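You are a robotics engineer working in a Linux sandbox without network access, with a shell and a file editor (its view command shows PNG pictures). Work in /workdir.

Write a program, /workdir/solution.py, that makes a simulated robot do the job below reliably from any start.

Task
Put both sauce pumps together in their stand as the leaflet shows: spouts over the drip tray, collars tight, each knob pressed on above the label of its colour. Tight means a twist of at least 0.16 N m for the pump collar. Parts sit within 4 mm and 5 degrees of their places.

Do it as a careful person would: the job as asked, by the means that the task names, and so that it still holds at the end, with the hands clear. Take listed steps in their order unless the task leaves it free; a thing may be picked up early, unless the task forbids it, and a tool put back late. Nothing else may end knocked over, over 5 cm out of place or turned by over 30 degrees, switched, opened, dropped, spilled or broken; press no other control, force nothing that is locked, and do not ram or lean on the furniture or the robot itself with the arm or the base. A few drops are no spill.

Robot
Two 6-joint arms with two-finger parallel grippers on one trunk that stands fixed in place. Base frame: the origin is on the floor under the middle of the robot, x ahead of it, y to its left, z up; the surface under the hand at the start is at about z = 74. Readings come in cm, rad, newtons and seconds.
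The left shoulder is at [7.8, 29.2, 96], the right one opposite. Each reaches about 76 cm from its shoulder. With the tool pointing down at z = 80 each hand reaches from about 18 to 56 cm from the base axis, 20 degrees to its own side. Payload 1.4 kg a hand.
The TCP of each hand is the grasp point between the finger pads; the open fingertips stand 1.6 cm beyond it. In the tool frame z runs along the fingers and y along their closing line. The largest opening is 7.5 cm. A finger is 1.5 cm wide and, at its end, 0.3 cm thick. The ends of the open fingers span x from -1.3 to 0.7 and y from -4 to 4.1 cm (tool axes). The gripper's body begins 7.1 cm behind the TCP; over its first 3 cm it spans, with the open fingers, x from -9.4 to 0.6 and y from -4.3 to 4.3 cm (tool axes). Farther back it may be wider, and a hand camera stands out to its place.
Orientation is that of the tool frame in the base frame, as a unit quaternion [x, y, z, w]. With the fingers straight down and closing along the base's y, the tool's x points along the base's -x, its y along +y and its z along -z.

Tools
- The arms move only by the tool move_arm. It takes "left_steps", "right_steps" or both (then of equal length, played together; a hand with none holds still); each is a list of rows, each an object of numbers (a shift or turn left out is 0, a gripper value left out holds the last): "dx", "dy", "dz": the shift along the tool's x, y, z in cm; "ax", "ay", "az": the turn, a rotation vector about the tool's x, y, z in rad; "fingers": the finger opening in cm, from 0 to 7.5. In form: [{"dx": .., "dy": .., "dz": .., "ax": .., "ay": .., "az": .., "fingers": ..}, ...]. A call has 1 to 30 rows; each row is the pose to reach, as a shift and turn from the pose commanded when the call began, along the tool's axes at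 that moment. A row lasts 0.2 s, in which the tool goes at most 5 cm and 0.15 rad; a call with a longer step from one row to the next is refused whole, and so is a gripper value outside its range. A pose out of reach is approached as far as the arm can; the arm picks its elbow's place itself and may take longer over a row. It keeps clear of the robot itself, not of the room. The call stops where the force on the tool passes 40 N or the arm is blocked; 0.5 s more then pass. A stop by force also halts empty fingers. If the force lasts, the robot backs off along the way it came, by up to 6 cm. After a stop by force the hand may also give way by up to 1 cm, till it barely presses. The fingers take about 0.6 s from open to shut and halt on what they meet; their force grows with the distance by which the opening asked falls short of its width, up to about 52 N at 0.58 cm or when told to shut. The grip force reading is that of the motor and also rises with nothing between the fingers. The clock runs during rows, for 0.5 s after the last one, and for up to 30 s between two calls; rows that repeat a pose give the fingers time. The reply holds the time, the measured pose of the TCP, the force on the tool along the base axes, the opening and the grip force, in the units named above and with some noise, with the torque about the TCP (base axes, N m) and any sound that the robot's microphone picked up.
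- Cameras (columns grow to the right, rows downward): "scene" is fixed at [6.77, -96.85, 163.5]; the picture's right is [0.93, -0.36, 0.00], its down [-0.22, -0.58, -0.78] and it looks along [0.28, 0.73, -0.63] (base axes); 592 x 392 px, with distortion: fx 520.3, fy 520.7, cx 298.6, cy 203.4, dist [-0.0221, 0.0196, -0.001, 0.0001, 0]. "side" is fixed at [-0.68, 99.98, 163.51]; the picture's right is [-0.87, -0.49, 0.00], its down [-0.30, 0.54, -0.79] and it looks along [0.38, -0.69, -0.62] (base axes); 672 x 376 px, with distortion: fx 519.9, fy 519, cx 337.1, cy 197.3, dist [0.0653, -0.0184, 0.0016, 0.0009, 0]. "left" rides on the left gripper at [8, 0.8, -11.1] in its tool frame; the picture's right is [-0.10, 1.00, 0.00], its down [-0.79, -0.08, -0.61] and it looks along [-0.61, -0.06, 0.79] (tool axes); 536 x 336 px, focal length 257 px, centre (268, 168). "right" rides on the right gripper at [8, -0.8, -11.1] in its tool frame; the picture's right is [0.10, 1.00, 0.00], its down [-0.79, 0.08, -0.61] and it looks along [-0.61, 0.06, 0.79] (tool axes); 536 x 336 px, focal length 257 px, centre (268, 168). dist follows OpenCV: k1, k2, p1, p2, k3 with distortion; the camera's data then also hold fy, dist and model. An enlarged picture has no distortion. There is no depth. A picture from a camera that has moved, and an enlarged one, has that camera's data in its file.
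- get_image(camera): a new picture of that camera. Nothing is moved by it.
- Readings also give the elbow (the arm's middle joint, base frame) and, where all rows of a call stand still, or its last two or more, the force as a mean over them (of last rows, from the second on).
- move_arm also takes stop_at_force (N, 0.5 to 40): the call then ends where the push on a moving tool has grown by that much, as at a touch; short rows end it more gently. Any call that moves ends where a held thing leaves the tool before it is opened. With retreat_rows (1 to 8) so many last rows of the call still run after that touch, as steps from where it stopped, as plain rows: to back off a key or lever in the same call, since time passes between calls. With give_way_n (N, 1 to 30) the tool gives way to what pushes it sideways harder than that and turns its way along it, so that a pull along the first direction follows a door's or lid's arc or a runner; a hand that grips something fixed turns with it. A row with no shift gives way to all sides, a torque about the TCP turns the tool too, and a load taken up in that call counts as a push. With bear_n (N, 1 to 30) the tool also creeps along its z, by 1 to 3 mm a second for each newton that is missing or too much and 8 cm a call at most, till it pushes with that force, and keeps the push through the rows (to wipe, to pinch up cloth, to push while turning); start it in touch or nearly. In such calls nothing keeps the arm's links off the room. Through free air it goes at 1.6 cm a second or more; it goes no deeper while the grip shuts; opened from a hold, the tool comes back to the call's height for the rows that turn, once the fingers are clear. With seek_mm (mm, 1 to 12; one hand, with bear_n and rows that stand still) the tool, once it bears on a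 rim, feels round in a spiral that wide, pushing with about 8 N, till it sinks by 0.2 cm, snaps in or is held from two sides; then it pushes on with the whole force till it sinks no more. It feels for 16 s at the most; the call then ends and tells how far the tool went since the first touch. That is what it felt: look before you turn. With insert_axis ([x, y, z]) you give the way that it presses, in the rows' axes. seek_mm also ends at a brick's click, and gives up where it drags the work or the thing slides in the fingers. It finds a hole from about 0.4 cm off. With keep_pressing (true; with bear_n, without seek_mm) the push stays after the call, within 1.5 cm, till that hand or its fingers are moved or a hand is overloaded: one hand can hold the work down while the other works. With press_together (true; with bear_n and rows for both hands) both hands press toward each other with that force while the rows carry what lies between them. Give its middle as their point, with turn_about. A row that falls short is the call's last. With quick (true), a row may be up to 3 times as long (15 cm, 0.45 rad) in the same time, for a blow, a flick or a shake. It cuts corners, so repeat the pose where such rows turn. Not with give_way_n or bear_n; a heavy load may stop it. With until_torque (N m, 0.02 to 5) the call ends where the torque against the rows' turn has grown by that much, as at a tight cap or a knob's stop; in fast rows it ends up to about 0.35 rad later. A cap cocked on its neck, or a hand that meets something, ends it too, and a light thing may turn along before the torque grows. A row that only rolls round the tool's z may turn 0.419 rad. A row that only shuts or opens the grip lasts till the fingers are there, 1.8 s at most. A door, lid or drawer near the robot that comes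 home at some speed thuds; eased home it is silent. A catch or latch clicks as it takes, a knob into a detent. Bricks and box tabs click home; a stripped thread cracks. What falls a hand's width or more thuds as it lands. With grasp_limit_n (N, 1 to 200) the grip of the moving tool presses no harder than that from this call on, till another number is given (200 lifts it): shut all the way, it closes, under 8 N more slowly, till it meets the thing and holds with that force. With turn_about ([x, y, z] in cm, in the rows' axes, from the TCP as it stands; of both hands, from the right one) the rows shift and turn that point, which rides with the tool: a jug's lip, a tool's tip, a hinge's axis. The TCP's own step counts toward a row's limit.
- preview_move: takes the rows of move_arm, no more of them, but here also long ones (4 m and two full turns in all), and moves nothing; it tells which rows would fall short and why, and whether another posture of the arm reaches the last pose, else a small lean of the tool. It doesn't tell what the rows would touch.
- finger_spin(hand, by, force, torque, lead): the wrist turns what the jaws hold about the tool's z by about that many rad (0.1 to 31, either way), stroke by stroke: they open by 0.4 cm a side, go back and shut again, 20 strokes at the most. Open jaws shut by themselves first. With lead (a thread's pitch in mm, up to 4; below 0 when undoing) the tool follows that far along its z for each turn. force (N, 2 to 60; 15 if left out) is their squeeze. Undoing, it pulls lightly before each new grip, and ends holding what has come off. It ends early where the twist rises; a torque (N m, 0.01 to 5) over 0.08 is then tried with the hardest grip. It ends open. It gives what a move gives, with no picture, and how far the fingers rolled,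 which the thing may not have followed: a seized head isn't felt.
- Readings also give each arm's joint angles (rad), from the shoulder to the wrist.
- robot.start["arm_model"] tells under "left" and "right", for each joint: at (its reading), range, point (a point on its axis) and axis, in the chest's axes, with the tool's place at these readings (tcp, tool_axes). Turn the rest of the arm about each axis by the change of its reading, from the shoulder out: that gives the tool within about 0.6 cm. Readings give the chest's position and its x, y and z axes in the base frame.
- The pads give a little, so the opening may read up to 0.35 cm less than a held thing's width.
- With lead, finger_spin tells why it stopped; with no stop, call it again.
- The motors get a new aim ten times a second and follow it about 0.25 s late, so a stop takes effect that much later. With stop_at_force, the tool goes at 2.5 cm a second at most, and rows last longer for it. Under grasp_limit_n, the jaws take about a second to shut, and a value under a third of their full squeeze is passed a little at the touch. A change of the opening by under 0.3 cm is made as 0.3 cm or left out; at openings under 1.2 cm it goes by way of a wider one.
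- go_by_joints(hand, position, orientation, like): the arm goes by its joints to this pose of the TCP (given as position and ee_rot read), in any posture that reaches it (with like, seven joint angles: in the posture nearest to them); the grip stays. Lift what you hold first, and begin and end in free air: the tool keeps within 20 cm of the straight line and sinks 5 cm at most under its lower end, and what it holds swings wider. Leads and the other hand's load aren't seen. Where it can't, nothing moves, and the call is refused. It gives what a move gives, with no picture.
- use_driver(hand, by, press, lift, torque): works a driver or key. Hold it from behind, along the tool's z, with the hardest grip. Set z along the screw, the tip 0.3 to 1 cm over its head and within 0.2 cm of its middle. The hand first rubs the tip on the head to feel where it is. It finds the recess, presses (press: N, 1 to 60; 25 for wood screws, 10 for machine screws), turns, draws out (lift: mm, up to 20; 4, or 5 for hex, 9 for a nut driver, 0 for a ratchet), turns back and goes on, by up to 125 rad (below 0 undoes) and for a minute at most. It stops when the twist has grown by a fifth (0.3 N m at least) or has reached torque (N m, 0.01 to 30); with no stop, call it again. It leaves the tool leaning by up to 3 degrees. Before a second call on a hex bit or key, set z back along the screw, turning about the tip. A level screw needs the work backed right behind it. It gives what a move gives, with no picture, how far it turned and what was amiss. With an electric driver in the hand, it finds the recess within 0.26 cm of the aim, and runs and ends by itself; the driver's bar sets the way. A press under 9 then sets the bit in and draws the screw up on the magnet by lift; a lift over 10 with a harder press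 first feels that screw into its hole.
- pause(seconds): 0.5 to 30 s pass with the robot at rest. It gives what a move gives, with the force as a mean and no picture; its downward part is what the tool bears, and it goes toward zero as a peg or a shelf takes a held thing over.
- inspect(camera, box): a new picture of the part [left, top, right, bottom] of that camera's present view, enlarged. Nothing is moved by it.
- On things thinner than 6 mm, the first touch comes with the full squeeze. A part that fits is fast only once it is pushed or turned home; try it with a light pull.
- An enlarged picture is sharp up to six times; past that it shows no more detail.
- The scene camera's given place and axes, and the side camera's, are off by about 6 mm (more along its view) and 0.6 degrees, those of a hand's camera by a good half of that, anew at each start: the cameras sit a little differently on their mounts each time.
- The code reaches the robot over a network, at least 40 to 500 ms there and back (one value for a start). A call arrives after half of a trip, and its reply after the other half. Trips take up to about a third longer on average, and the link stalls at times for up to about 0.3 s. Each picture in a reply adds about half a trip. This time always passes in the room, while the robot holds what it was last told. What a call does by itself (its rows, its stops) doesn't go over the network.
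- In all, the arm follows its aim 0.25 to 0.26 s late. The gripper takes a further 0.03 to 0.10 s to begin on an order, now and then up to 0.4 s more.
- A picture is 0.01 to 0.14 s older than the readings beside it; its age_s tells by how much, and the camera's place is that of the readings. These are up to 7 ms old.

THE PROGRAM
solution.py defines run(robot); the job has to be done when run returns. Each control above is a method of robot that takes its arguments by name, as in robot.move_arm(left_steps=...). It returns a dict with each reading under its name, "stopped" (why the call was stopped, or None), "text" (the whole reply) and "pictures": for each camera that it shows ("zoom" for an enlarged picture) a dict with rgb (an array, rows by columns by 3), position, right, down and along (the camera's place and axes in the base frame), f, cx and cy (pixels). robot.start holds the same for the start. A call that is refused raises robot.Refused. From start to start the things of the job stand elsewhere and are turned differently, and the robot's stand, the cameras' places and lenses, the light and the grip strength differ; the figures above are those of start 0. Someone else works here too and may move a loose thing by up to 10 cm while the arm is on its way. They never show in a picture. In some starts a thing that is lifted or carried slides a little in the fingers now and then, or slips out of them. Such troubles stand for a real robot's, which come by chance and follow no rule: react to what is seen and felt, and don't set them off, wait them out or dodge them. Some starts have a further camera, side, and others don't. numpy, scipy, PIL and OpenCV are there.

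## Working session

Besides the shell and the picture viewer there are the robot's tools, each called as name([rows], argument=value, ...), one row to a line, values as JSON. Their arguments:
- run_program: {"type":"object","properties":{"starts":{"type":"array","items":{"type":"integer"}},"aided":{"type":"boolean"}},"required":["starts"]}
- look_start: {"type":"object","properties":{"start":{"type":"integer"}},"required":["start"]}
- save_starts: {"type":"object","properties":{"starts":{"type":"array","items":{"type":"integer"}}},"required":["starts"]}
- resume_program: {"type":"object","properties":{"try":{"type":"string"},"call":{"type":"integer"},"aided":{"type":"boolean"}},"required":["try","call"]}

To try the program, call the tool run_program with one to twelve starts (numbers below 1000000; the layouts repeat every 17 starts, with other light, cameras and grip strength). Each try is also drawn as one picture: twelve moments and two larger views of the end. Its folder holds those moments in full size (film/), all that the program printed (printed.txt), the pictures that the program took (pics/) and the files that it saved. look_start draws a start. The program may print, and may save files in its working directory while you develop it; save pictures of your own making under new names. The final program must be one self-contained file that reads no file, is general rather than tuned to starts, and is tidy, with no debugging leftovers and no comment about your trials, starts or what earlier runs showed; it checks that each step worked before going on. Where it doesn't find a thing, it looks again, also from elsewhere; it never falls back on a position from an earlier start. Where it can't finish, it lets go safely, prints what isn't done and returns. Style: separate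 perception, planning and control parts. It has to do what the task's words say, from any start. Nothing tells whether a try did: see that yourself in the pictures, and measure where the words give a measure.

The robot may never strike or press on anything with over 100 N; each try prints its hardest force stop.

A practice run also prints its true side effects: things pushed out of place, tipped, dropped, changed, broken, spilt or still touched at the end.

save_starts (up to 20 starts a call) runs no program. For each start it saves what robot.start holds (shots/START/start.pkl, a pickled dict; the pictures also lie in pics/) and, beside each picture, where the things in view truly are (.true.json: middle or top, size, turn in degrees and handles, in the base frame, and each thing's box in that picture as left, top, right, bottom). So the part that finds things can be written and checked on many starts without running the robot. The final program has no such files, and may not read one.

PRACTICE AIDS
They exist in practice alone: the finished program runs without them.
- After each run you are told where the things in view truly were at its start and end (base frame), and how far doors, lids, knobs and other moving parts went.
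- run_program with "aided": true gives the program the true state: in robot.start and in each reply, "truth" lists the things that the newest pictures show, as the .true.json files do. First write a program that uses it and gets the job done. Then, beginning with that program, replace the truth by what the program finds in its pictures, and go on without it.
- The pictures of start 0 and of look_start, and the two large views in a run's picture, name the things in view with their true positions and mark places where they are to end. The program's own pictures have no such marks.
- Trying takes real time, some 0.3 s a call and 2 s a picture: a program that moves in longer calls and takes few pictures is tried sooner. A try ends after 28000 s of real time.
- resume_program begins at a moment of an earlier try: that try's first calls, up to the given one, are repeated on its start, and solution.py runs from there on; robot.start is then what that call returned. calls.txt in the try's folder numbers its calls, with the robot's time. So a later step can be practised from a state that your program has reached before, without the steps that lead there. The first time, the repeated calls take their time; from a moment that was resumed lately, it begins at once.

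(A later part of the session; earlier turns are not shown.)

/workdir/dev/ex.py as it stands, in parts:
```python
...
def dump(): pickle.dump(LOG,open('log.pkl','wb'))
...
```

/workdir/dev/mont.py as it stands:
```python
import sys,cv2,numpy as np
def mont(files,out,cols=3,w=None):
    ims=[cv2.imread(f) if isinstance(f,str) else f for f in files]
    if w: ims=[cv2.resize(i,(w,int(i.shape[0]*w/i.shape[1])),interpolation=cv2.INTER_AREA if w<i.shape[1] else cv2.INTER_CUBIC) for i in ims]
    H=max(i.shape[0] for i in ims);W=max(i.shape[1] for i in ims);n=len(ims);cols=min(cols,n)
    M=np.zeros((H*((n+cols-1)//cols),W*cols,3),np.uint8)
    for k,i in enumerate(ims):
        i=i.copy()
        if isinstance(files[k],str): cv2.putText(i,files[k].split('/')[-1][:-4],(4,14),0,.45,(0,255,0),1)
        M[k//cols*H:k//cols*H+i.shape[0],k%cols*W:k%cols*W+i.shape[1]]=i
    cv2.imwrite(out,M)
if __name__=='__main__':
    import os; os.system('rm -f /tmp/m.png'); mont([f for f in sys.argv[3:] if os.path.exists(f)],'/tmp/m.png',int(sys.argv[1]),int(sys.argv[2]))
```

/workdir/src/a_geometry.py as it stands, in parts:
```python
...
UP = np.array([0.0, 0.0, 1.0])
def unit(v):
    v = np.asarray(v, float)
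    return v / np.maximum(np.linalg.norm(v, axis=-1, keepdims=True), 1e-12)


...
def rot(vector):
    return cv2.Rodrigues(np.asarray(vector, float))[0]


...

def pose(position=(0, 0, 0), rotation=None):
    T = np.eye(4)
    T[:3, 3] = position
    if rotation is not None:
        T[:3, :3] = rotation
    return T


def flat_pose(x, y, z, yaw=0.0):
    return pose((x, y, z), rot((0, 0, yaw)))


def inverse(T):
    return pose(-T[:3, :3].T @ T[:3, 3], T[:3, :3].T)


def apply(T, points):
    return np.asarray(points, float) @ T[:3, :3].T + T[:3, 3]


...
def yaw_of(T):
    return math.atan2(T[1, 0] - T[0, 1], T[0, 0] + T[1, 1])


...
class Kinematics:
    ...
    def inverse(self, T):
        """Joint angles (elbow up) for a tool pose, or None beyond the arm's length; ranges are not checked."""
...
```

View /tmp/m.png

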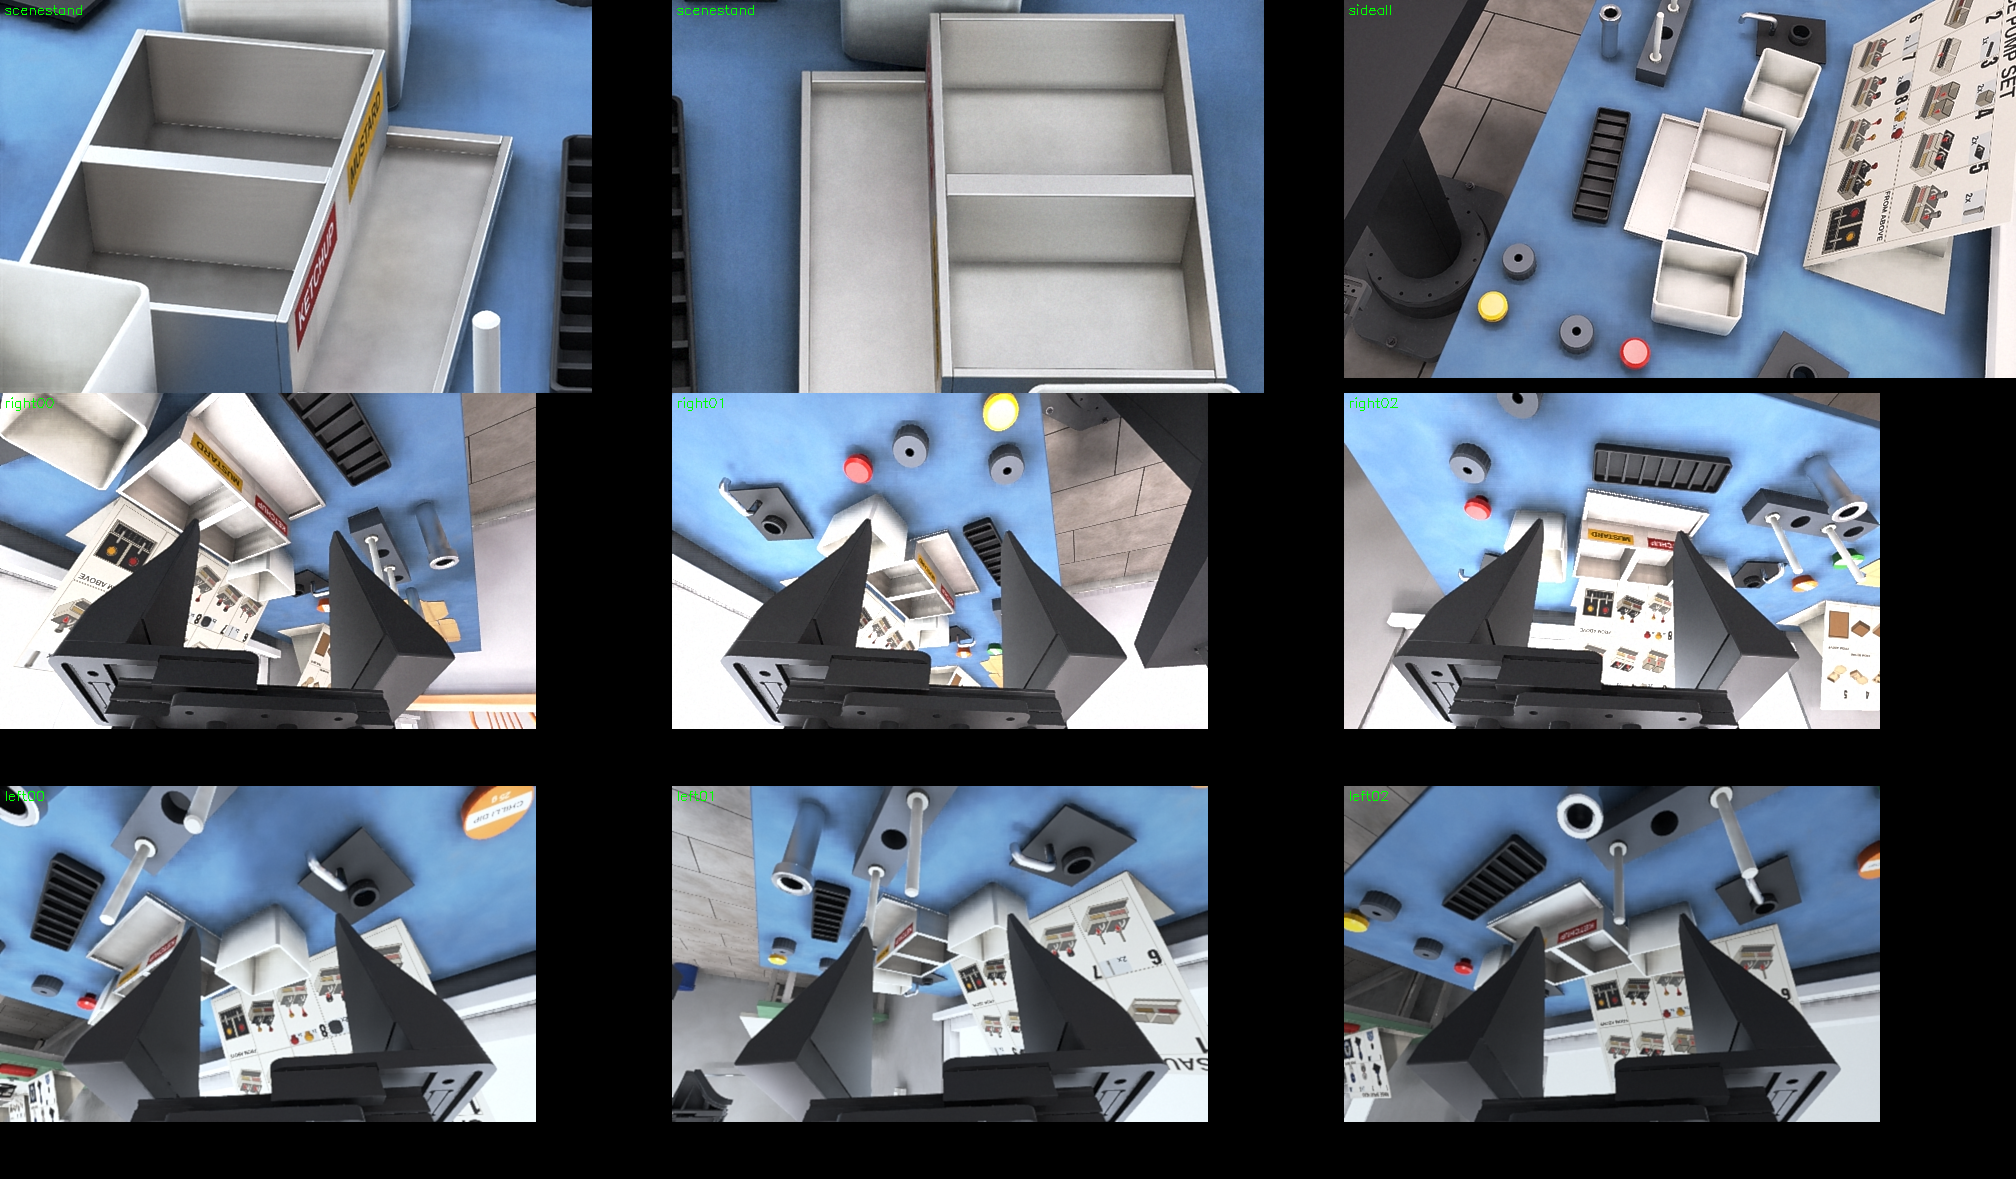

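```bash
cd /workdir; ls runs/; ls runs/010_start0 | head -40 | tr '\n' ' '; tail -5 runs/010_start0/printed.txt; ps aux --sort=-%cpu | head -4 | cut -c1-150
cat >> dev/ex.py <<'EOF'
import signal
def watchdog(seconds):
    def stop(*a): raise SystemExit('WATCHDOG')
    signal.signal(signal.SIGALRM,stop); signal.alarm(seconds)
EOF
```

```text
002_start0
003_start0
004_start0
005_start0
006_start0
007_start0
008_start0
009_start0
010_start0
010_start10
010_start4
pics printed.txt sceneall.png scenestand.png sideall.png sidestand.png solution.py USER       PID %CPU %MEM    VSZ   RSS TTY      STAT START   TIME COMMAND
root         1  0.1  0.3  64716 12712 ?        S<Ll 15:01   0:52 /process_api --firecracker-init --addr 0.0.0.0:2024 --max-ws-buffer-size 32768 --bloc
root      1567  0.0  0.0      0     0 ?        I    23:04   0:00 [kdamond.0]
```

```bash
cd /workdir; cat > src/b_shapes.py <<'EOF'
from a_geometry import *  # build:drop

# ---------------------------------------------------------------- shapes of the things

FACETS = np.array([(math.cos(a), math.sin(a)) for a in np.arange(16) * math.pi / 8])


def disc(radius, x=0.0, y=0.0):
    """A cross-section is (x, y, half length, half width, corner radius)."""
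    return np.array([x, y, radius, radius, radius])


def rect(x0, x1, y0, y1, corner=0.0):
    return np.array([(x0 + x1) / 2, (y0 + y1) / 2, (x1 - x0) / 2, (y1 - y0) / 2, corner])


def centred(length, width, corner=0.0):
    return np.array([0.0, 0.0, length / 2, width / 2, corner])


def section_distance(section, xy):
    q = np.abs(xy - section[..., :2]) - section[..., 2:4] + section[..., 4:5]
    outside = np.maximum(q, 0)
    return np.hypot(outside[..., 0], outside[..., 1]) + np.minimum(q.max(-1), 0) - section[..., 4]


def section_lines(section, z):
    """The outline of a cross-section as runs of (points, tangents)."""
    x, y, a, b, r = section
    runs = []
    for k, (sx, sy) in enumerate(((1, 1), (-1, 1), (-1, -1), (1, -1))):
        corner = np.array([x + sx * (a - r), y + sy * (b - r), z])
        if r > 0.2:
            n = 10 if a - r < 0.01 else 3
            angle = (k + (np.arange(n) + 0.5) / n) * math.pi / 2
            out = np.stack([np.cos(angle), np.sin(angle), 0 * angle], 1)
            runs.append((corner + r * out, np.cross(UP, out)))
        out = np.array([-math.sin(k * math.pi / 2), math.cos(k * math.pi / 2), 0])
        along = np.cross(UP, out)
        length = 2 * ((b if k % 2 else a) - r)
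        if length > 0.8:
            runs.append(straight_line(corner + r * out, corner + r * out + length * along))
    return runs


def straight_line(start, end):
    n = int(min(24, 4 + np.linalg.norm(end - start) / 0.47))
    s = (np.arange(n)[:, None] + 0.5) / n
    return start + s * (end - start), np.tile(unit(end - start), (n, 1))


class Solid:
    """The body between two cross-sections, with an optional straight hole.

    lines names the edges that show: b and t the lower and upper outline, B and T those of the hole,
    s the sides.
    """

    def __init__(self, low, z0, z1, high=None, hole=None, lines="bts", frame=None):
        self.low, self.high = low, low if high is None else high
        self.z0, self.z1, self.hole, self.lines = z0, z1, hole, lines
        self.frame = np.eye(4) if frame is None else frame
        self.into = inverse(self.frame)
        support = lambda s: FACETS @ s[:2] + np.abs(FACETS) @ (s[2:4] - s[4]) + s[4]
        slope = (support(self.high) - support(self.low)) / (z1 - z0)
        self.normals = np.vstack([np.column_stack([FACETS, -slope]), [UP, -UP]])
        skin = 0.03 + 0.025 * self.low[4]
        self.offsets = np.concatenate([support(self.low) - slope * z0 - skin, [z1 - 0.02, -z0 - 0.02]])
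        middle = (self.low[:2] + self.high[:2]) / 2
        self.middle = apply(self.frame, [*middle, (z0 + z1) / 2])
        reach = max(np.linalg.norm(np.abs(s[:2] - middle) + s[2:4]) for s in (self.low, self.high))
        self.radius = math.hypot(reach, (z1 - z0) / 2)

    def placed(self, runs):
        return [(apply(self.frame, p), t @ self.frame[:3, :3].T) for p, t in runs]

    def corners(self, section, z):
        return [np.array([section[0] + sx * (section[2] - section[4]), section[1] + sy * (section[3] - section[4]), z])
                for sx, sy in ((1, 1), (-1, 1), (-1, -1), (1, -1))]

    def creases(self):
        runs = []
        for flag, section, z in (("b", self.low, self.z0), ("t", self.high, self.z1),
                                 ("B", self.hole, self.z0), ("T", self.hole, self.z1)):
            if flag in self.lines:
                runs += section_lines(section, z)
        if "s" in self.lines and self.low[4] == 0:
            runs += map(straight_line, self.corners(self.low, self.z0), self.corners(self.high, self.z1))
        return self.placed(runs)

    def limbs(self, eye):
        """Where the round sides turn away from the eye."""
        if "s" not in self.lines or self.low[4] == 0:
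            return []
        eye = apply(self.into, eye)
        r0, r1 = self.low[4], self.high[4]
        at_eye = r0 + (r1 - r0) * (eye[2] - self.z0) / (self.z1 - self.z0)
        is_round = self.low[2] - r0 < 0.01
        runs = []
        for low, high in list(zip(self.corners(self.low, self.z0), self.corners(self.high, self.z1)))[:1 if is_round else 4]:
            toward = eye[:2] - low[:2]
            if abs(at_eye) >= 0.9 * np.linalg.norm(toward):
                continue
            for side in (-1, 1):
                angle = math.atan2(toward[1], toward[0]) + side * math.acos(at_eye / np.linalg.norm(toward))
                out = np.array([math.cos(angle), math.sin(angle), 0])
                if is_round or np.all(out[:2] * (low[:2] - self.low[:2]) >= 0):
                    runs.append(straight_line(low + r0 * out, high + r1 * out))
        return self.placed(runs)

    def blocks(self, eye, points):
        """Which of the points this solid hides from the eye."""
        eye, rays = apply(self.into, eye), (points - eye) @ self.frame[:3, :3]
        room, speed = self.offsets - self.normals @ eye, rays @ self.normals.T
        t = room / np.where(np.abs(speed) < 1e-9, 1e-9, speed)
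        enter = np.where(speed <= -1e-9, t, 0).max(1)
        leave = np.where(speed > -1e-9, t, 1).min(1)
        hit = np.maximum(enter, 0) < np.minimum(leave, 1)
        if self.hole is not None:
            inside = lambda s: section_distance(self.hole, eye[:2] + s[:, None] * rays[:, :2]) < 0.04
            hit &= ~(inside(np.maximum(enter, 0)) & inside(np.minimum(leave, 1)))
        return hit

    def distance(self, points):
        p = apply(self.into, points)
        s = np.clip((p[:, 2:] - self.z0) / (self.z1 - self.z0), 0, 1)
        flat = section_distance(self.low + s * (self.high - self.low), p[:, :2])
        if self.hole is not None:
            flat = np.maximum(flat, -section_distance(self.hole, p[:, :2]))
        tall = np.maximum(self.z0 - p[:, 2], p[:, 2] - self.z1)
        return np.hypot(np.maximum(flat, 0), np.maximum(tall, 0)) + np.minimum(np.maximum(flat, tall), 0)


def rod(start, end, radius, lines="s"):
    start, end = np.array(start, float), np.array(end, float)
    axis = unit(end - start)
    turn = unit(np.cross(UP, axis) + [1e-9, 0, 0]) * math.acos(np.clip(axis[2], -1, 1))
    return Solid(disc(radius), 0, np.linalg.norm(end - start), lines=lines, frame=pose(start, rot(turn)))


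class Shape:
    """Solids in a thing's own frame: the origin in the middle of its foot, z up."""

    def __init__(self, solids, marks=(), period=2 * math.pi):
        self.solids, self.period = solids, period
        self.creases = [run for solid in solids for run in solid.creases()] + list(marks)
        middles = np.array([s.middle for s in solids])
        self.middles, self.radii = middles, np.array([s.radius for s in solids])
        self.middle = (middles.max(0) + middles.min(0)) / 2
        self.radius = float((np.linalg.norm(middles - self.middle, axis=1) + self.radii).max())

    def outline(self, eye):
        """Points, tangents and run numbers of the edges, hidden ones included."""
        runs = self.creases + [run for solid in self.solids for run in solid.limbs(eye)]
        number = np.repeat(np.arange(len(runs)), [len(p) for p, _ in runs])
        return np.vstack([p for p, _ in runs]), np.vstack([t for _, t in runs]), number

    def hides(self, eye, points):
        hidden = np.zeros(len(points), bool)
        rays = unit(points - eye)
        toward = self.middles - eye
        near = (toward ** 2).sum(1) - (rays @ toward.T) ** 2 < self.radii ** 2
        for solid, candidates in zip(self.solids, near.T):
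            index = np.flatnonzero(candidates & ~hidden)
            if len(index):
                hidden[index] = solid.blocks(eye, points[index])
        return hidden

    def distance(self, points):
        return np.min([solid.distance(points) for solid in self.solids], axis=0)
EOF
cat > dev/models.py <<'EOF'
import sys; sys.path.insert(0,'/workdir/src')
from b_shapes import *
D=dict(
 st_a=6.1,st_b=10.5,st_h=5.0,st_ia=5.7,st_y0=.6,st_y1=10.1,st_f=.4,st_lx=-12.4,st_lh=1.2,st_li=-12.0,st_lb=10.1,lab_w=3.5,lab_z0=2.2,lab_z1=4.4,lab_y=5.3,
 jar_a=5.5,jar_b=4.5,jar_r=.8,jar_h=8.0,jar_w=.3,jar_a0=5.5,jar_b0=4.5,
 tr_a=2.65,tr_b=9.5,tr_r=.6,tr_h=1.8,tr_w=.25,tr_s=2.35,tr_rw=.18,tr_rh=1.7,
 lid_a=5.7,lid_b=4.7,lid_z0=.6,lid_z1=.9,nk_x=1.0,nk_r=1.8,nk_i=1.38,nk_h=2.6,sp_x=-3.4,sp_r=.45,sp_z=5.2,sp_x1=-8.9,sp_z1=3.8,sp_b=1.0,sp_zb=4.2,sp_x2=-8.2,
 br_r=1.3,br_R=1.6,br_z=9.2,br_h=10.1,br_i=1.0,br_c=1.2,br_t=1.5,
 pl_R=.95,pl_z=3.0,pl_r=.5,pl_h=13.4,pl_t=.42,
 co_r=2.27,co_h=2.75,co_z=2.5,co_t=2.1,co_i=.58,
 kn_r=1.1,kn_z=1.5,kn_R=1.9,kn_z2=2.5,kn_h=3.0,kn_t=1.45,
 rk_a=2.2,rk_b=11.0,rk_h=3.0,rk_r=1.08,rk_R=1.45)
def build(D):
    g=type('o',(),D); S={}
    bay=lambda s:rect(-g.st_ia,g.st_ia,*sorted((s*g.st_y0,s*g.st_y1)))
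    marks=section_lines(centred(2*g.st_a,2*g.st_b),g.st_h)+section_lines(centred(2*g.st_a,2*g.st_b),0)
    for s in (1,-1):
        marks+=[straight_line(np.array([x,s*g.st_b,0.]),np.array([x,s*g.st_b,g.st_h])) for x in (-g.st_a,g.st_a)]
        c=[np.array([-g.st_a-.02,s*g.lab_y+y,z]) for y,z in ((-g.lab_w,g.lab_z0),(g.lab_w,g.lab_z0),(g.lab_w,g.lab_z1),(-g.lab_w,g.lab_z1))]
        marks+=[straight_line(c[i],c[(i+1)%4]) for i in range(4)]
    S['stand']=Shape([Solid(rect(-g.st_a,g.st_a,*sorted((0,s*g.st_b))),g.st_f,g.st_h,hole=bay(s),lines='T') for s in (1,-1)]+
        [Solid(rect(g.st_lx,g.st_a,-g.st_b,g.st_b),0,g.st_f,lines='b'),
         Solid(rect(g.st_lx,-g.st_a,-g.st_b,g.st_b),g.st_f,g.st_lh,hole=rect(g.st_li,-g.st_a,-g.st_lb,g.st_lb),lines='tT')],marks)
    S['jar']=Shape([Solid(centred(2*g.jar_a0,2*g.jar_b0,g.jar_r),0,g.jar_h,centred(2*g.jar_a,2*g.jar_b,g.jar_r),hole=centred(2*(g.jar_a-g.jar_w),2*(g.jar_b-g.jar_w),g.jar_r-g.jar_w),lines='btsT'),
        Solid(centred(2*g.jar_a-.5,2*g.jar_b-.5,g.jar_r),0,.3,lines='')],period=math.pi)
    S['tray']=Shape([Solid(centred(2*g.tr_a,2*g.tr_b,g.tr_r),0,g.tr_h,hole=centred(2*(g.tr_a-g.tr_w),2*(g.tr_b-g.tr_w),g.tr_r-g.tr_w),lines='btsT'),
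        Solid(centred(2*g.tr_a-.5,2*g.tr_b-.5,g.tr_r),0,.2,lines='')]+
        [Solid(rect(-g.tr_a+g.tr_w,g.tr_a-g.tr_w,k*g.tr_s-g.tr_rw,k*g.tr_s+g.tr_rw),.2,g.tr_rh,lines='t') for k in range(-3,4)],period=math.pi)
    path=[(g.sp_x,0,g.lid_z1),(g.sp_x,0,g.sp_zb),(g.sp_x-g.sp_b,0,g.sp_z),(g.sp_x2,0,g.sp_z),(g.sp_x1,0,g.sp_z-.6),(g.sp_x1,0,g.sp_z1)]
    S['lid']=Shape([Solid(centred(2*g.lid_a,2*g.lid_b),g.lid_z0,g.lid_z1,hole=disc(g.nk_i,g.nk_x),lines='bt'),Solid(centred(10.2,8.2,.5),0,g.lid_z0,hole=centred(9.6,7.6,.2),lines=''),
        Solid(disc(g.nk_r,g.nk_x),g.lid_z1,g.nk_h,hole=disc(g.nk_i,g.nk_x),lines='btsT')]+[rod(a,b,g.sp_r,'s' if i in(0,2) else '') for i,(a,b) in enumerate(zip(path,path[1:]))])
    S['barrel']=Shape([Solid(disc(g.br_r),0,g.br_z,lines='bs'),Solid(disc(g.br_R),g.br_z,g.br_h-.1,hole=disc(g.br_i),lines='bsT'),Solid(disc(g.br_R),g.br_h-.1,g.br_h,disc(g.br_t),hole=disc(g.br_c),lines='btT')],period=0)
    S['plunger']=Shape([Solid(disc(g.pl_R),0,g.pl_z),Solid(disc(g.pl_r),g.pl_z,g.pl_h-.1,lines='s'),Solid(disc(g.pl_r),g.pl_h-.1,g.pl_h,disc(g.pl_t),lines='t')],period=0)
    S['collar']=Shape([Solid(disc(g.co_r),0,g.co_z,hole=disc(1.85),lines='bs'),Solid(disc(g.co_r),g.co_z,g.co_h,disc(g.co_t),hole=disc(g.co_i),lines='btT')],period=0)
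    S['knob']=Shape([Solid(disc(g.kn_r),0,g.kn_z,lines='bs'),Solid(disc(g.kn_R),g.kn_z,g.kn_z2),Solid(disc(g.kn_R),g.kn_z2,g.kn_h,disc(g.kn_t),lines='ts')],period=0)
    S['rack']=Shape([Solid(rect(-g.rk_a,g.rk_a,-g.rk_b+k*g.rk_b/2,-g.rk_b+(k+1)*g.rk_b/2),0,g.rk_h,hole=disc(g.rk_R if k%2 else g.rk_r,0,-8.25+5.5*k),lines='T') for k in range(4)],
        Solid(centred(2*g.rk_a,2*g.rk_b),0,g.rk_h).creases())
    return S
def finger(side,opening):
    y=lambda a,b:sorted((side*(opening/2+a),side*(opening/2+b)))
    return [Solid(rect(-4.5,.6,*y(0,1.6)),-4.,1.7,rect(-1.1,.3,*y(0,.35))),Solid(rect(-8.5,.6,*y(0,3.3)),-7.2,-4.,rect(-4.5,.6,*y(0,1.6)))]
def gripper(opening):
    return Shape(finger(1,opening)+finger(-1,opening)+[Solid(rect(-9.4,.7,-4.5,4.5),-10.5,-7.0)])
def from_truth(t):
    n=t['name']; c=np.array(t['centre']); yaw=np.radians(t.get('yaw',0))
    for k in ('jar','lid','barrel','plunger','tray','collar','knob'):
        if n.endswith(k) and ('pump' in n or 'sauce' in n or 'drip' in n):
            z=t['foot_top_z'][0]
            if k in('jar','lid','tray'): yaw+=math.pi/2
            T=flat_pose(c[0],c[1],z,yaw)
            if k=='lid': T=T@pose((1.85,0,0))
            return k,T
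    return None,None
EOF
cat > src/d_vision.py <<'EOF'
from b_shapes import *  # build:drop

# ---------------------------------------------------------------- perception: pictures and edges

DIRECTIONS = 8


class Picture:
    """An undistorted picture with its lens, and the edges in it."""

    def __init__(self, data):
        self.rgb = np.asarray(data["rgb"])
        self.f = float(data["f"])
        self.centre = np.array([data["cx"] - 0.5, data["cy"] - 0.5])
        self.size = np.array(self.rgb.shape[1::-1])
        u, _, vt = np.linalg.svd(np.column_stack([data["right"], data["down"], data["along"]]))
        self.stated = pose(data["position"], u @ vt)
        self.smooth = cv2.GaussianBlur(self.rgb.astype(np.float32), (0, 0), 0.8)
        dx, dy = (cv2.Sobel(self.smooth, cv2.CV_32F, *order, scale=1 / 8) for order in ((1, 0), (0, 1)))
        self.tensor = [(a * b).mean(2) for a, b in ((dx, dx), (dx, dy), (dy, dy))]
        self.grain = 0.6 + 1.5 * float(np.sqrt(np.percentile((self.tensor[0] + self.tensor[2])[::3, ::3], 30)))
        self.maps = {}

    def pixels(self, local):
        return self.centre + self.f * local[..., :2] / np.maximum(local[..., 2:], 1e-3)

    def inside(self, pixels, border=2):
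        return np.all((pixels > border) & (pixels < self.size - 1 - border), axis=-1)

    def strength(self, slope):
        """Edge slope on a scale from 0 to 1, so that faint edges count nearly as much as strong ones."""
        return slope ** 2 / (slope ** 2 + (2 * self.grain) ** 2)

    def edge_map(self, spread):
        """For each direction, how much each pixel lies on an edge across it, less what is usual nearby."""
        if spread not in self.maps:
            if 0 not in self.maps:
                self.maps[0] = self.thin_edges()
            layers = self.maps[0]
            if spread:
                near = cv2.getStructuringElement(cv2.MORPH_ELLIPSE, (2 * spread - 1,) * 2)
                layers = [cv2.GaussianBlur(cv2.dilate(layer, near), (0, 0), 0.7 * spread) for layer in layers]
                layers = [layer - 0.7 * cv2.blur(layer, (8 * spread + 13,) * 2) for layer in layers]
            self.maps[spread] = np.array(layers)
        return self.maps[spread]

    def thin_edges(self):
        xx, xy, yy = self.tensor
        angle = 0.5 * np.arctan2(2 * xy, xx - yy)
        slope = np.sqrt(np.hypot(xx - yy, 2 * xy))
        u, v = np.meshgrid(*(np.arange(n, dtype=np.float32) for n in self.size))
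        du, dv = np.cos(angle), np.sin(angle)
        crest = slope >= np.maximum(*(cv2.remap(slope, u + s * du, v + s * dv, cv2.INTER_LINEAR) for s in (-1, 1)))
        value = cv2.dilate(crest.astype(np.float32), np.ones((2, 2), np.uint8)) * self.strength(slope)
        return np.array([value * np.clip(3 * np.cos(2 * angle - 2 * k * math.pi / DIRECTIONS) - 1.8, 0, 1)
                         for k in range(DIRECTIONS)], np.float32)

    def edge_score(self, pixels, normals, spread):
        """The edge map's value at these pixels; 0 outside the picture."""
        direction = np.rint(np.arctan2(normals[..., 1], normals[..., 0]) * DIRECTIONS / math.pi).astype(int) % DIRECTIONS
        u, v = (np.rint(pixels[..., k]).astype(int) for k in (0, 1))
        ok = (u >= 0) & (u < self.size[0]) & (v >= 0) & (v < self.size[1])
        return self.edge_map(spread)[direction, v * ok, u * ok] * ok

    def nearest_edges(self, pixels, normals, reach):
        """How far along each normal the likeliest edge lies, and how strong it is."""
        steps = np.arange(-math.ceil(2 * reach) - 2, math.ceil(2 * reach) + 2.1, 0.5)
        along = np.stack([-normals[:, 1], normals[:, 0]], 1)
        profile = 0
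        for side in (-1.2, 0, 1.2):
            at = ((pixels + side * along)[:, None] + steps[:, None] * normals[:, None]).astype(np.float32)
            profile = profile + cv2.remap(self.smooth, at[..., 0], at[..., 1], cv2.INTER_LINEAR,
                                          borderMode=cv2.BORDER_REPLICATE) / 3
        slope = np.sqrt(((profile[:, 3:] - profile[:, :-3]) ** 2).mean(2)) / 1.5
        before, here, after = slope[:, :-2], slope[:, 1:-1], slope[:, 2:]
        offset = (steps[1:-4] + 0.75) + 0.25 * (after - before) / np.maximum(2 * here - before - after, 1e-6)
        strength = self.strength(here) * ((here >= before) & (here > after))
        best = np.argmax(strength * here ** 0.25 * np.exp(-0.5 * np.minimum((offset / reach) ** 2, 50)), axis=1)
        rows = np.arange(len(best))
        strength = strength[rows, best]
        return np.where(strength > 0, offset[rows, best], 0), strength


class Outline:
    """The edges of one thing that a camera can see."""

    def __init__(self, picture, camera, shape, place, blockers=(), spacing=3.0):
        self.picture = picture
        eye = apply(inverse(place), camera[:3, 3])
        self.points, self.tangents, self.runs = shape.outline(eye)
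        self.project(inverse(camera) @ place)
        self.all_runs = len(self.points)
        self.keep(picture.inside(self.pixels) & (self.local[:, 2] > 2) & (self.length > 0.15))
        cells = np.column_stack([self.runs, np.floor(self.pixels / spacing)]).astype(np.int64) @ [1 << 24, 1 << 12, 1]
        self.keep(np.sort(np.unique(cells, return_index=True)[1]))
        self.keep(~shape.hides(eye, self.points))
        self.unblocked = len(self.points)
        for other, where in blockers:
            if len(self.points):
                into = inverse(where)
                self.keep(~other.hides(apply(into, camera[:3, 3]), apply(into @ place, self.points)))

    def __len__(self):
        return len(self.points)

    def keep(self, which):
        self.index = getattr(self, "index", np.arange(len(self.points)))
        for name in ("points", "tangents", "runs", "local", "pixels", "normals", "length", "index"):
            setattr(self, name, getattr(self, name)[which])

    def project(self, into_camera):
        self.local = apply(into_camera, self.points)
        self.pixels = self.picture.pixels(self.local)
        t = self.tangents @ into_camera[:3, :3].T
        along = t[:, :2] - self.local[:, :2] * t[:, 2:] / np.maximum(self.local[:, 2:], 1e-3)
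        self.length = np.hypot(along[:, 0], along[:, 1])
        self.normals = np.stack([-along[:, 1], along[:, 0]], 1) / np.maximum(self.length, 1e-9)[:, None]

    def motion(self, camera):
        """Pixels moved (points, 2, 6) per twist of the thing, given about the base frame's origin."""
        x, y, z = self.local.T
        lens = np.stack([np.stack([1 / z, 0 * z, -x / z ** 2], 1), np.stack([0 * z, 1 / z, -y / z ** 2], 1)], 1)
        shift = self.picture.f * lens @ camera[:3, :3].T
        return np.concatenate([shift, np.cross(apply(camera, self.local)[:, None], shift)], 2)
EOF
cat > dev/viz.py <<'EOF'
from models import *
from d_vision import *
from mont import mont
def draw(pic,outs,scale=1,color=(0,255,0),im=None):
    if im is None: im=cv2.resize(pic.rgb[...,::-1],None,fx=scale,fy=scale,interpolation=cv2.INTER_CUBIC)
    for o in outs:
        for p in (o.pixels+.5)*scale-.5:
            cv2.circle(im,tuple(np.rint(p*16).astype(int)),12,color,-1,cv2.LINE_AA,4)
    return im
def outlines(pic,C,bodies,extra=(),spacing=3.):
    return [Outline(pic,C,s,T,[b for j,b in enumerate(bodies) if j!=i]+list(extra),spacing) for i,(s,T) in enumerate(bodies)]
EOF
cat > dev/t1.py <<'EOF'
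from viz import *
import pickle,time
L=pickle.load(open('/workdir/runs/010_start4/log.pkl','rb')); st=L[-1]['start']; S=build(D)
B=[(S[k],T) for k,T in map(from_truth,st['truth']) if k]
B+=[(S['stand'],flat_pose(62.5,0,74,0)),(S['rack'],flat_pose(45.5,28.45,74))]
ims=[]
for e in [L[i] for i in (1,2,4,6,28,29)]:
    t=time.time(); p=Picture(e['pic']); ex=[]
    if e['r']:
        h=e['cam']; ex=[(gripper(7.5),pose(e['r'][h+'_position'],Rotation.from_quat(e['r'][h+'_ee_rot']).as_matrix()))]
    o=outlines(p,p.stated,B,ex); print(time.time()-t,p.grain,sum(map(len,o)))
    im=draw(p,o)
    if ex: draw(p,outlines(p,p.stated,ex),color=(0,0,255),im=im)
    ims.append(im)
mont(ims,'/tmp/m.png',3)
EOF
cd dev; timeout 100 python3 t1.py
```

```text
0.038359880447387695 1.6847475528717042 899
0.04362821578979492 1.7450274288654328 2145
0.03256726264953613 2.0517145156860352 1706
0.03512859344482422 1.7953801810741425 1769
0.034945011138916016 1.6245686173439027 1760
0.03541684150695801 1.7564934253692628 1734
```

View /tmp/m.png

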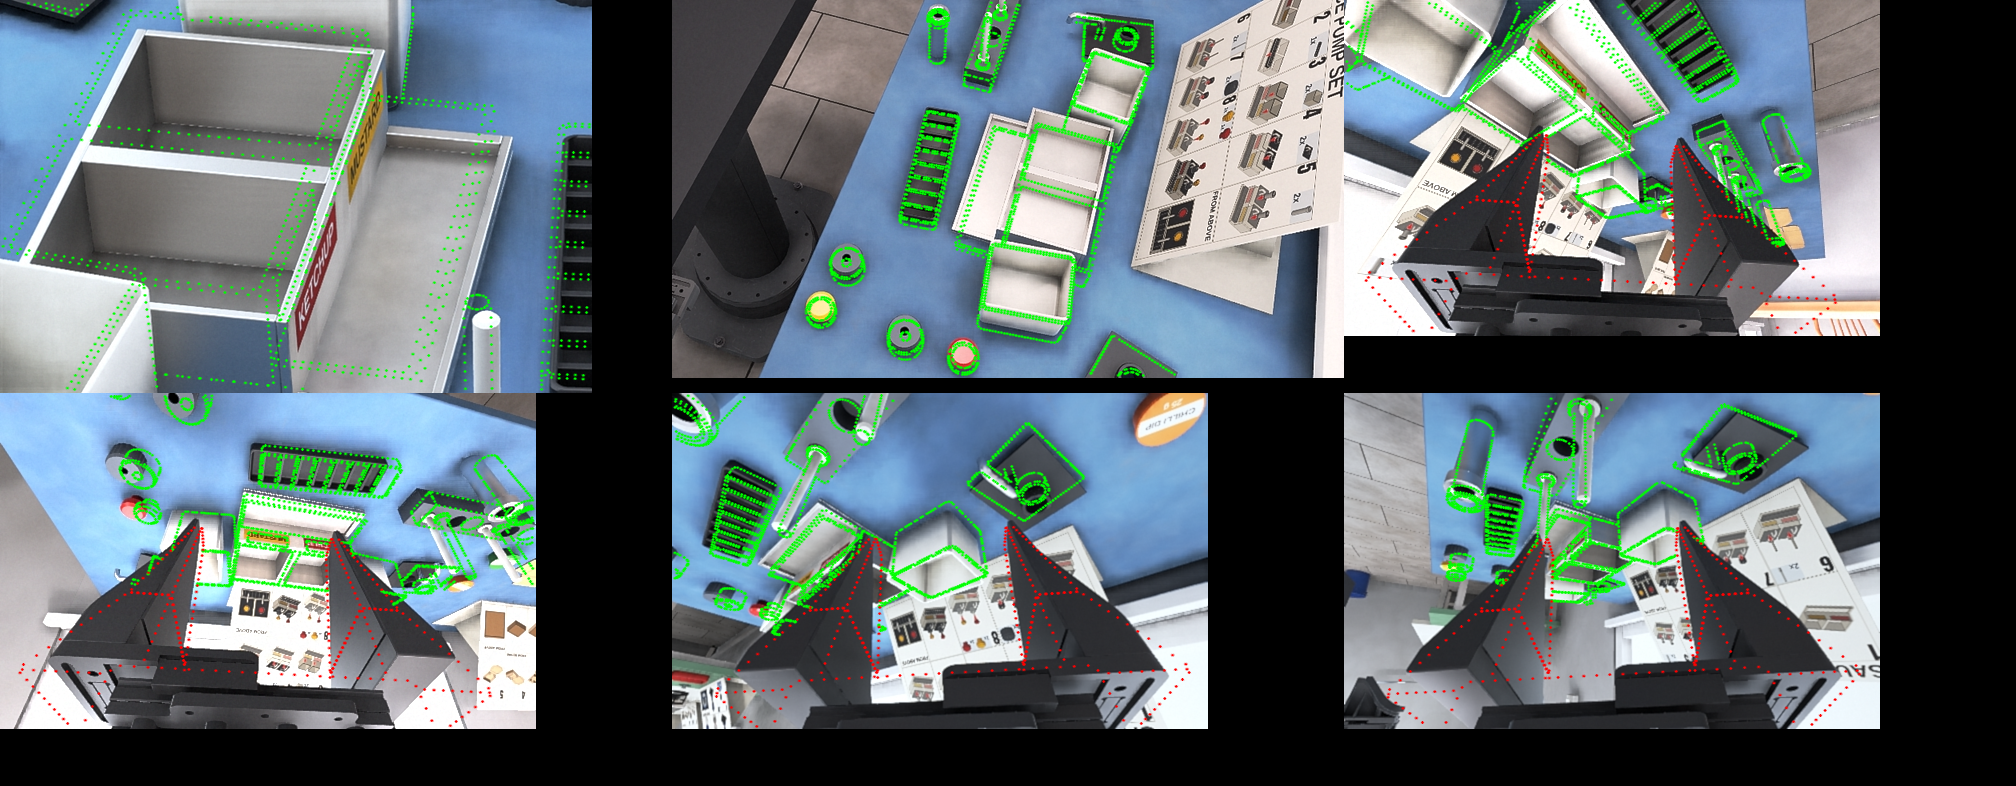

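```bash
cd /workdir; cat > src/e_belief.py <<'EOF'
from d_vision import *  # build:drop

# ---------------------------------------------------------------- perception: the joint estimate


def twist_about(origin, axes=np.eye(3)):
    """From a shift and a turn about origin (along axes) to a twist about the base frame's origin."""
    lever = np.cross(origin, axes.T).T
    return np.block([[axes, lever], [np.zeros((3, 3)), axes]])


def nudged(T, change):
    return pose(T[:3, 3] + change[:3], rot(change[3:]) @ T[:3, :3])


class Belief:
    """One Gaussian over all that is uncertain: things, cameras and the arms' hidden errors.

    A member has a value and a method nudge(change); its error has a slot in the covariance.
    """

    def __init__(self):
        self.slots, self.cov = {}, np.zeros((0, 0))
        self.random = np.random.default_rng(0)

    def add(self, member, sigmas):
        n, m = len(self.cov), len(sigmas)
        self.slots[member] = slice(n, n + m)
        self.cov = np.pad(self.cov, (0, m))
        self.loosen(member, sigmas)

    def loosen(self, member, sigmas):
        slot = self.slots[member]
        self.cov[slot, slot] += np.diag(np.square(sigmas))

    def redefine(self, member, matrix, sigmas):
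        """The member's error becomes matrix times the present errors, plus fresh noise."""
        slot = self.slots[member]
        rows = matrix @ self.cov
        self.cov[slot, :], self.cov[:, slot] = rows, rows.T
        self.cov[slot, slot] = rows @ matrix.T
        self.loosen(member, sigmas)

    def forget(self, member, sigmas):
        self.redefine(member, np.zeros((len(sigmas), len(self.cov))), sigmas)

    def spread_over(self, member, block):
        matrix = np.zeros((len(block), len(self.cov)))
        matrix[:, self.slots[member]] = block
        return matrix

    def save(self):
        return {member: member.value.copy() for member in self.slots}, self.cov.copy()

    def restore(self, saved, change=None):
        values, cov = saved
        self.cov = cov.copy()
        for member, slot in self.slots.items():
            member.value = values[member].copy()
            if change is not None and change[slot].any():
                member.nudge(change[slot])

    def measure(self, matrix, residual, sigmas):
        """Take in that matrix times the errors was found to be residual."""
        gain = np.linalg.solve(matrix @ self.cov @ matrix.T + np.diag(np.square(sigmas)), matrix @ self.cov).T
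        self.restore(self.save(), gain @ residual)
        self.cov -= gain @ matrix @ self.cov
        self.cov = (self.cov + self.cov.T) / 2


class Placed:
    """Something with an uncertain pose, in the base frame or in that of a carrier."""

    def __init__(self, belief, T, sigmas, carrier=None):
        self.belief, self.value, self.carrier = belief, T.copy(), carrier
        belief.add(self, sigmas)

    @property
    def T(self):
        return self.value if self.carrier is None else self.carrier.T @ self.value

    @property
    def position(self):
        return self.T[:3, 3]

    def nudge(self, change):
        self.value = nudged(self.value, change)

    def twist(self):
        """How the errors in the belief move it."""
        if self.carrier is None:
            return self.belief.spread_over(self, twist_about(self.position))
        return self.carrier.twist() + self.belief.spread_over(self, twist_about(self.position, self.carrier.T[:3, :3]))

    def hand_to(self, carrier, sigmas):
        """Let it ride with another carrier (None: the room) from where it is now."""
        T, twist = self.T, self.twist()
        frame = np.eye(4) if carrier is None else carrier.T
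        if carrier is not None:
            twist = twist - carrier.twist()
        self.value, self.carrier = inverse(frame) @ T, carrier
        self.belief.redefine(self, np.linalg.solve(twist_about(T[:3, 3], frame[:3, :3]), twist), sigmas)


class Alignment:
    """Fits the belief to the edges that one picture shows of some things."""

    MODEL_ERROR = 0.025
    SPREADS = (16, 8, 4, 2, 1)

    def __init__(self, belief, picture, camera, things, blockers):
        self.belief, self.picture, self.camera, self.blockers = belief, picture, camera, blockers
        self.things = list(things)
        self.prior = belief.save()
        self.change = np.zeros(len(belief.cov))
        self.trace()
        self.support, self.surprise, self.score = {}, 0.0, 0.0

    def trace(self):
        around = [(b, b.shape, b.T) for b in self.blockers]
        traced = {t: Outline(self.picture, self.camera.T, t.shape, t.T, [(s, T) for b, s, T in around if b is not t])
                  for t in self.things}
        self.outlines = {t: outline for t, outline in traced.items() if len(outline) >= 6}

    def move_to(self, change):
        self.change = change
        self.belief.restore(self.prior, change)
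        into = inverse(self.camera.T)
        for thing, outline in self.outlines.items():
            outline.project(into @ thing.T)

    def gather(self, name):
        return np.concatenate([getattr(outline, name) for outline in self.outlines.values()])

    def twists(self):
        own = self.camera.twist()
        return [thing.twist() - own for thing in self.outlines]

    def search(self, widest):
        """Try many poses within the prior, from coarse to fine, and move to the best."""
        values, vectors = np.linalg.eigh(self.prior[1])
        root = vectors[:, values > 1e-12] * np.sqrt(values[values > 1e-12])
        camera = self.camera.T
        motion = np.concatenate([o.motion(camera) @ (twist @ root) for o, twist in zip(self.outlines.values(), self.twists())])
        chosen = np.sort(self.belief.random.permutation(len(motion))[:220])
        motion, pixels, normals = motion[chosen], self.gather("pixels")[chosen], self.gather("normals")[chosen]
        _, sizes, modes = np.linalg.svd(motion.reshape(-1, root.shape[1]) / math.sqrt(len(motion)), full_matrices=False)
        count = min(8, int((sizes > 0.7).sum()))
        if count == 0:
            return 0.0
        sizes, modes = sizes[:count], modes[:count]
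        motion = (motion @ modes.T).reshape(-1, count).T.astype(np.float32)
        here = modes @ np.linalg.lstsq(root, self.change, rcond=None)[0]
        weight = 40 * min(1.0, len(pixels) / 120) ** 0.5
        best, width = np.zeros((1, count)), np.minimum(1.5, widest / sizes)
        for spread in [s for s in self.SPREADS if s <= max(1, min(widest, sizes[0]) / 2)] + [1]:
            tries = best[self.belief.random.integers(len(best), size=900)]
            tries = np.vstack([best, tries + width * self.belief.random.normal(size=tries.shape)])
            moved = pixels + (tries.astype(np.float32) @ motion).reshape(len(tries), -1, 2)
            score = weight * self.picture.edge_score(moved, normals, spread).mean(1) - 0.25 * ((tries + here) ** 2).sum(1)
            best = self.distinct(tries[np.argsort(-score)[:80]], sizes / spread)
            width = np.minimum(0.7, 0.6 * spread / sizes)
        self.move_to(self.change + root @ modes.T @ best[0])
        return float(np.linalg.norm(best[0] * sizes))

    @staticmethod
    def distinct(ranked, scale, most=6):
        kept = [ranked[0]]
        for candidate in ranked[1:]:
            if len(kept) < most and np.linalg.norm((np.array(kept) - candidate) * scale, axis=1).min() > 1.0:
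                kept.append(candidate)
        return np.array(kept)

    def step(self, reach):
        """One robust Gauss-Newton step towards the nearest edges."""
        n = len(self.change)
        information, pull, camera = np.zeros((n, n)), np.zeros(n), self.camera.T
        for (thing, outline), twist in zip(self.outlines.items(), self.twists()):
            offset, strength = self.picture.nearest_edges(outline.pixels, outline.normals, reach)
            scale = self.picture.f / outline.local[:, 2]
            tolerance = np.maximum(0.7 * reach, 1.5 * self.MODEL_ERROR * scale)
            trust = strength / (1 + (offset / tolerance) ** 2) ** 2
            company = np.bincount(outline.runs, trust)[outline.runs]
            weight = trust / (0.3 + company * (0.04 + (self.MODEL_ERROR * scale) ** 2))
            rows = np.einsum("ni,nij->nj", outline.normals, outline.motion(camera))
            information += twist.T @ ((rows.T * weight) @ rows) @ twist
            pull += twist.T @ (rows.T @ (weight * offset))
            self.support[thing] = float(np.mean(strength * (np.abs(offset) < np.maximum(1.2, 0.05 * scale))))
        cov = self.prior[1]
        blend_in = np.linalg.inv(np.eye(n) + information @ cov)
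        dual = blend_in @ (pull + information @ self.change)
        self.move_to(cov @ dual)
        self.surprise = math.sqrt(max(0.0, dual @ self.change))
        self.posterior = (cov @ blend_in + blend_in.T @ cov) / 2

    def run(self, widest=200.0):
        for _ in range(2):
            if not self.outlines:
                return self
            moved = self.search(widest)
            if moved > 3:
                self.trace()
            if moved < 10:
                break
            widest = 0.25 * moved + 2
        for reach in (3.0, 2.0, 1.5, 1.2, 1.2) if self.outlines else ():
            self.step(reach)
        if self.outlines:
            self.score = float(np.average([self.support[t] for t in self.outlines], weights=[len(o) for o in self.outlines.values()]))
        return self

    def accept(self):
        self.belief.cov = self.posterior

    def reject(self):
        self.belief.restore(self.prior)
EOF
cat > dev/t2.py <<'EOF'
from viz import *
from e_belief import *
import pickle,time
np.set_printoptions(precision=2,suppress=True,linewidth=200)
class Th(Placed):
    def __init__(s,b,k,S,T,sig): Placed.__init__(s,b,T,sig); s.kind=k; s.shape=S[k]
class Blk:
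    def __init__(s,shape,T): s.shape=shape; s.T=T
def toolT(r,h): return pose(r[h+'_position'],Rotation.from_quat(r[h+'_ee_rot']).as_matrix())
def process(run,stand,rack,S,truth=None):
    L=pickle.load(open(f'/workdir/runs/{run}/log.pkl','rb')); st=L[-1].get('start')
    if truth is None: truth=st['truth']
    b=Belief()
    th=[Th(b,k,S,T,[.03,.03,0,0,0,.006 if S[k].period else 0]) for k,T in map(from_truth,truth) if k]
    stand=Th(b,'stand',S,flat_pose(*stand),[1,1,0,0,0,.03]); th+=[stand,Th(b,'rack',S,flat_pose(*rack),[.05,.05,0,0,0,.003])]
    cam=Placed(b,np.eye(4),[1]*6); out=[]
    E=[e for e in L if 'pic' in e]; E.sort(key=lambda e:'all' not in e['tag'])
    for e in E:
        t=time.time(); p=Picture(e['pic']); ex=[]; cam.value=p.stated.copy()
        if e['r']:
            h=e['cam']; g=Placed(b,inverse(p.stated)@toolT(e['r'],h),[],cam) if 0 else Blk(gripper(7.5),None)
            G=inverse(p.stated)@toolT(e['r'],h); g=type('G',(),dict(shape=gripper(7.5),T=property(lambda s,G=G:cam.T@G)))(); ex=[g]
            b.forget(cam,[.7]*3+[.04]*3)
        else: b.forget(cam,[.6]*3+[.008]*3)
        a=Alignment(b,p,cam,th,th+ex).run()
        if a.score>.35: a.accept()
        out.append(dict(e=e,C=cam.T.copy(),score=a.score,stated=p.stated,G=ex and G))
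        D_=inverse(p.stated)@cam.T
        out[-1]['im']=draw(p,a.outlines.values())
        if a.score<=.35: a.reject()
    print(run,'stand',stand.position,np.degrees(yaw_of(stand.T)),np.array([o['score'] for o in out]))
    return out,[(t.kind,t.T.copy()) for t in th],st
if __name__=='__main__':
    S=build(D); R={}
    for run,stand,rack in (('010_start4',(62.5,2,74,0),(45.5,28.45,74)),('010_start10',(62.5,7,74,0),(45.5,33.45,74))):
        R[run]=process(run,stand,rack,S)
    R['006']=process('006_start0',(57.6,4,74,0),(40.5,28.45,74),S,R and pickle.load(open('/workdir/runs/006_start0/log.pkl','rb')) and [t for t in __import__('json').load(open('/workdir/shots/0/pics/000_scene.true.json'))['things']])
    pickle.dump(R,open('/tmp/R.pkl','wb'))
    o=R['010_start4'][0]; o6=R['006'][0]
    mont([o[i]['im'] for i in (2,4,28)]+[x['im'] for x in o6[:9]],'/tmp/m.png',3)
EOF
cd dev; time timeout 300 python3 t2.py
```

```text
010_start4 stand [61.58  1.16 74.  ] -0.23656415557505278 [0.65 0.72 0.58 0.54 0.49 0.69 0.65 0.72 0.59 0.64 0.59 0.6  0.72 0.65 0.71 0.73 0.68 0.57 0.64 0.61 0.72 0.62 0.63 0.7  0.69 0.61 0.61 0.61 0.65 0.7  0.67 0.67 0.53 0.65 0.68 0.62 0.65 0.62 0.63
 0.65 0.63 0.52 0.68 0.67 0.6  0.62 0.67 0.54 0.64 0.65 0.62 0.7 ]
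010_start10 stand [61.58  6.68 74.  ] -0.1081805318782957 [0.73 0.5  0.73 0.4  0.67 0.68 0.75 0.78 0.71 0.68 0.71 0.75 0.76 0.78 0.76 0.72 0.72 0.79 0.77 0.72 0.73 0.76 0.76 0.7  0.75 0.71 0.77 0.77 0.67 0.67 0.62 0.7  0.65 0.63 0.65 0.61 0.65 0.68 0.67
 0.71 0.66 0.61 0.67 0.68 0.67 0.63 0.63 0.7  0.66 0.64 0.61 0.66]
006_start0 stand [58.2   3.98 74.  ] -0.05660480884222207 [0.72 0.86 0.74 0.7  0.57 0.56 0.62 0.62 0.55 0.8 ]
real	0m18.361s
user	0m35.429s
sys	0m0.463s
```

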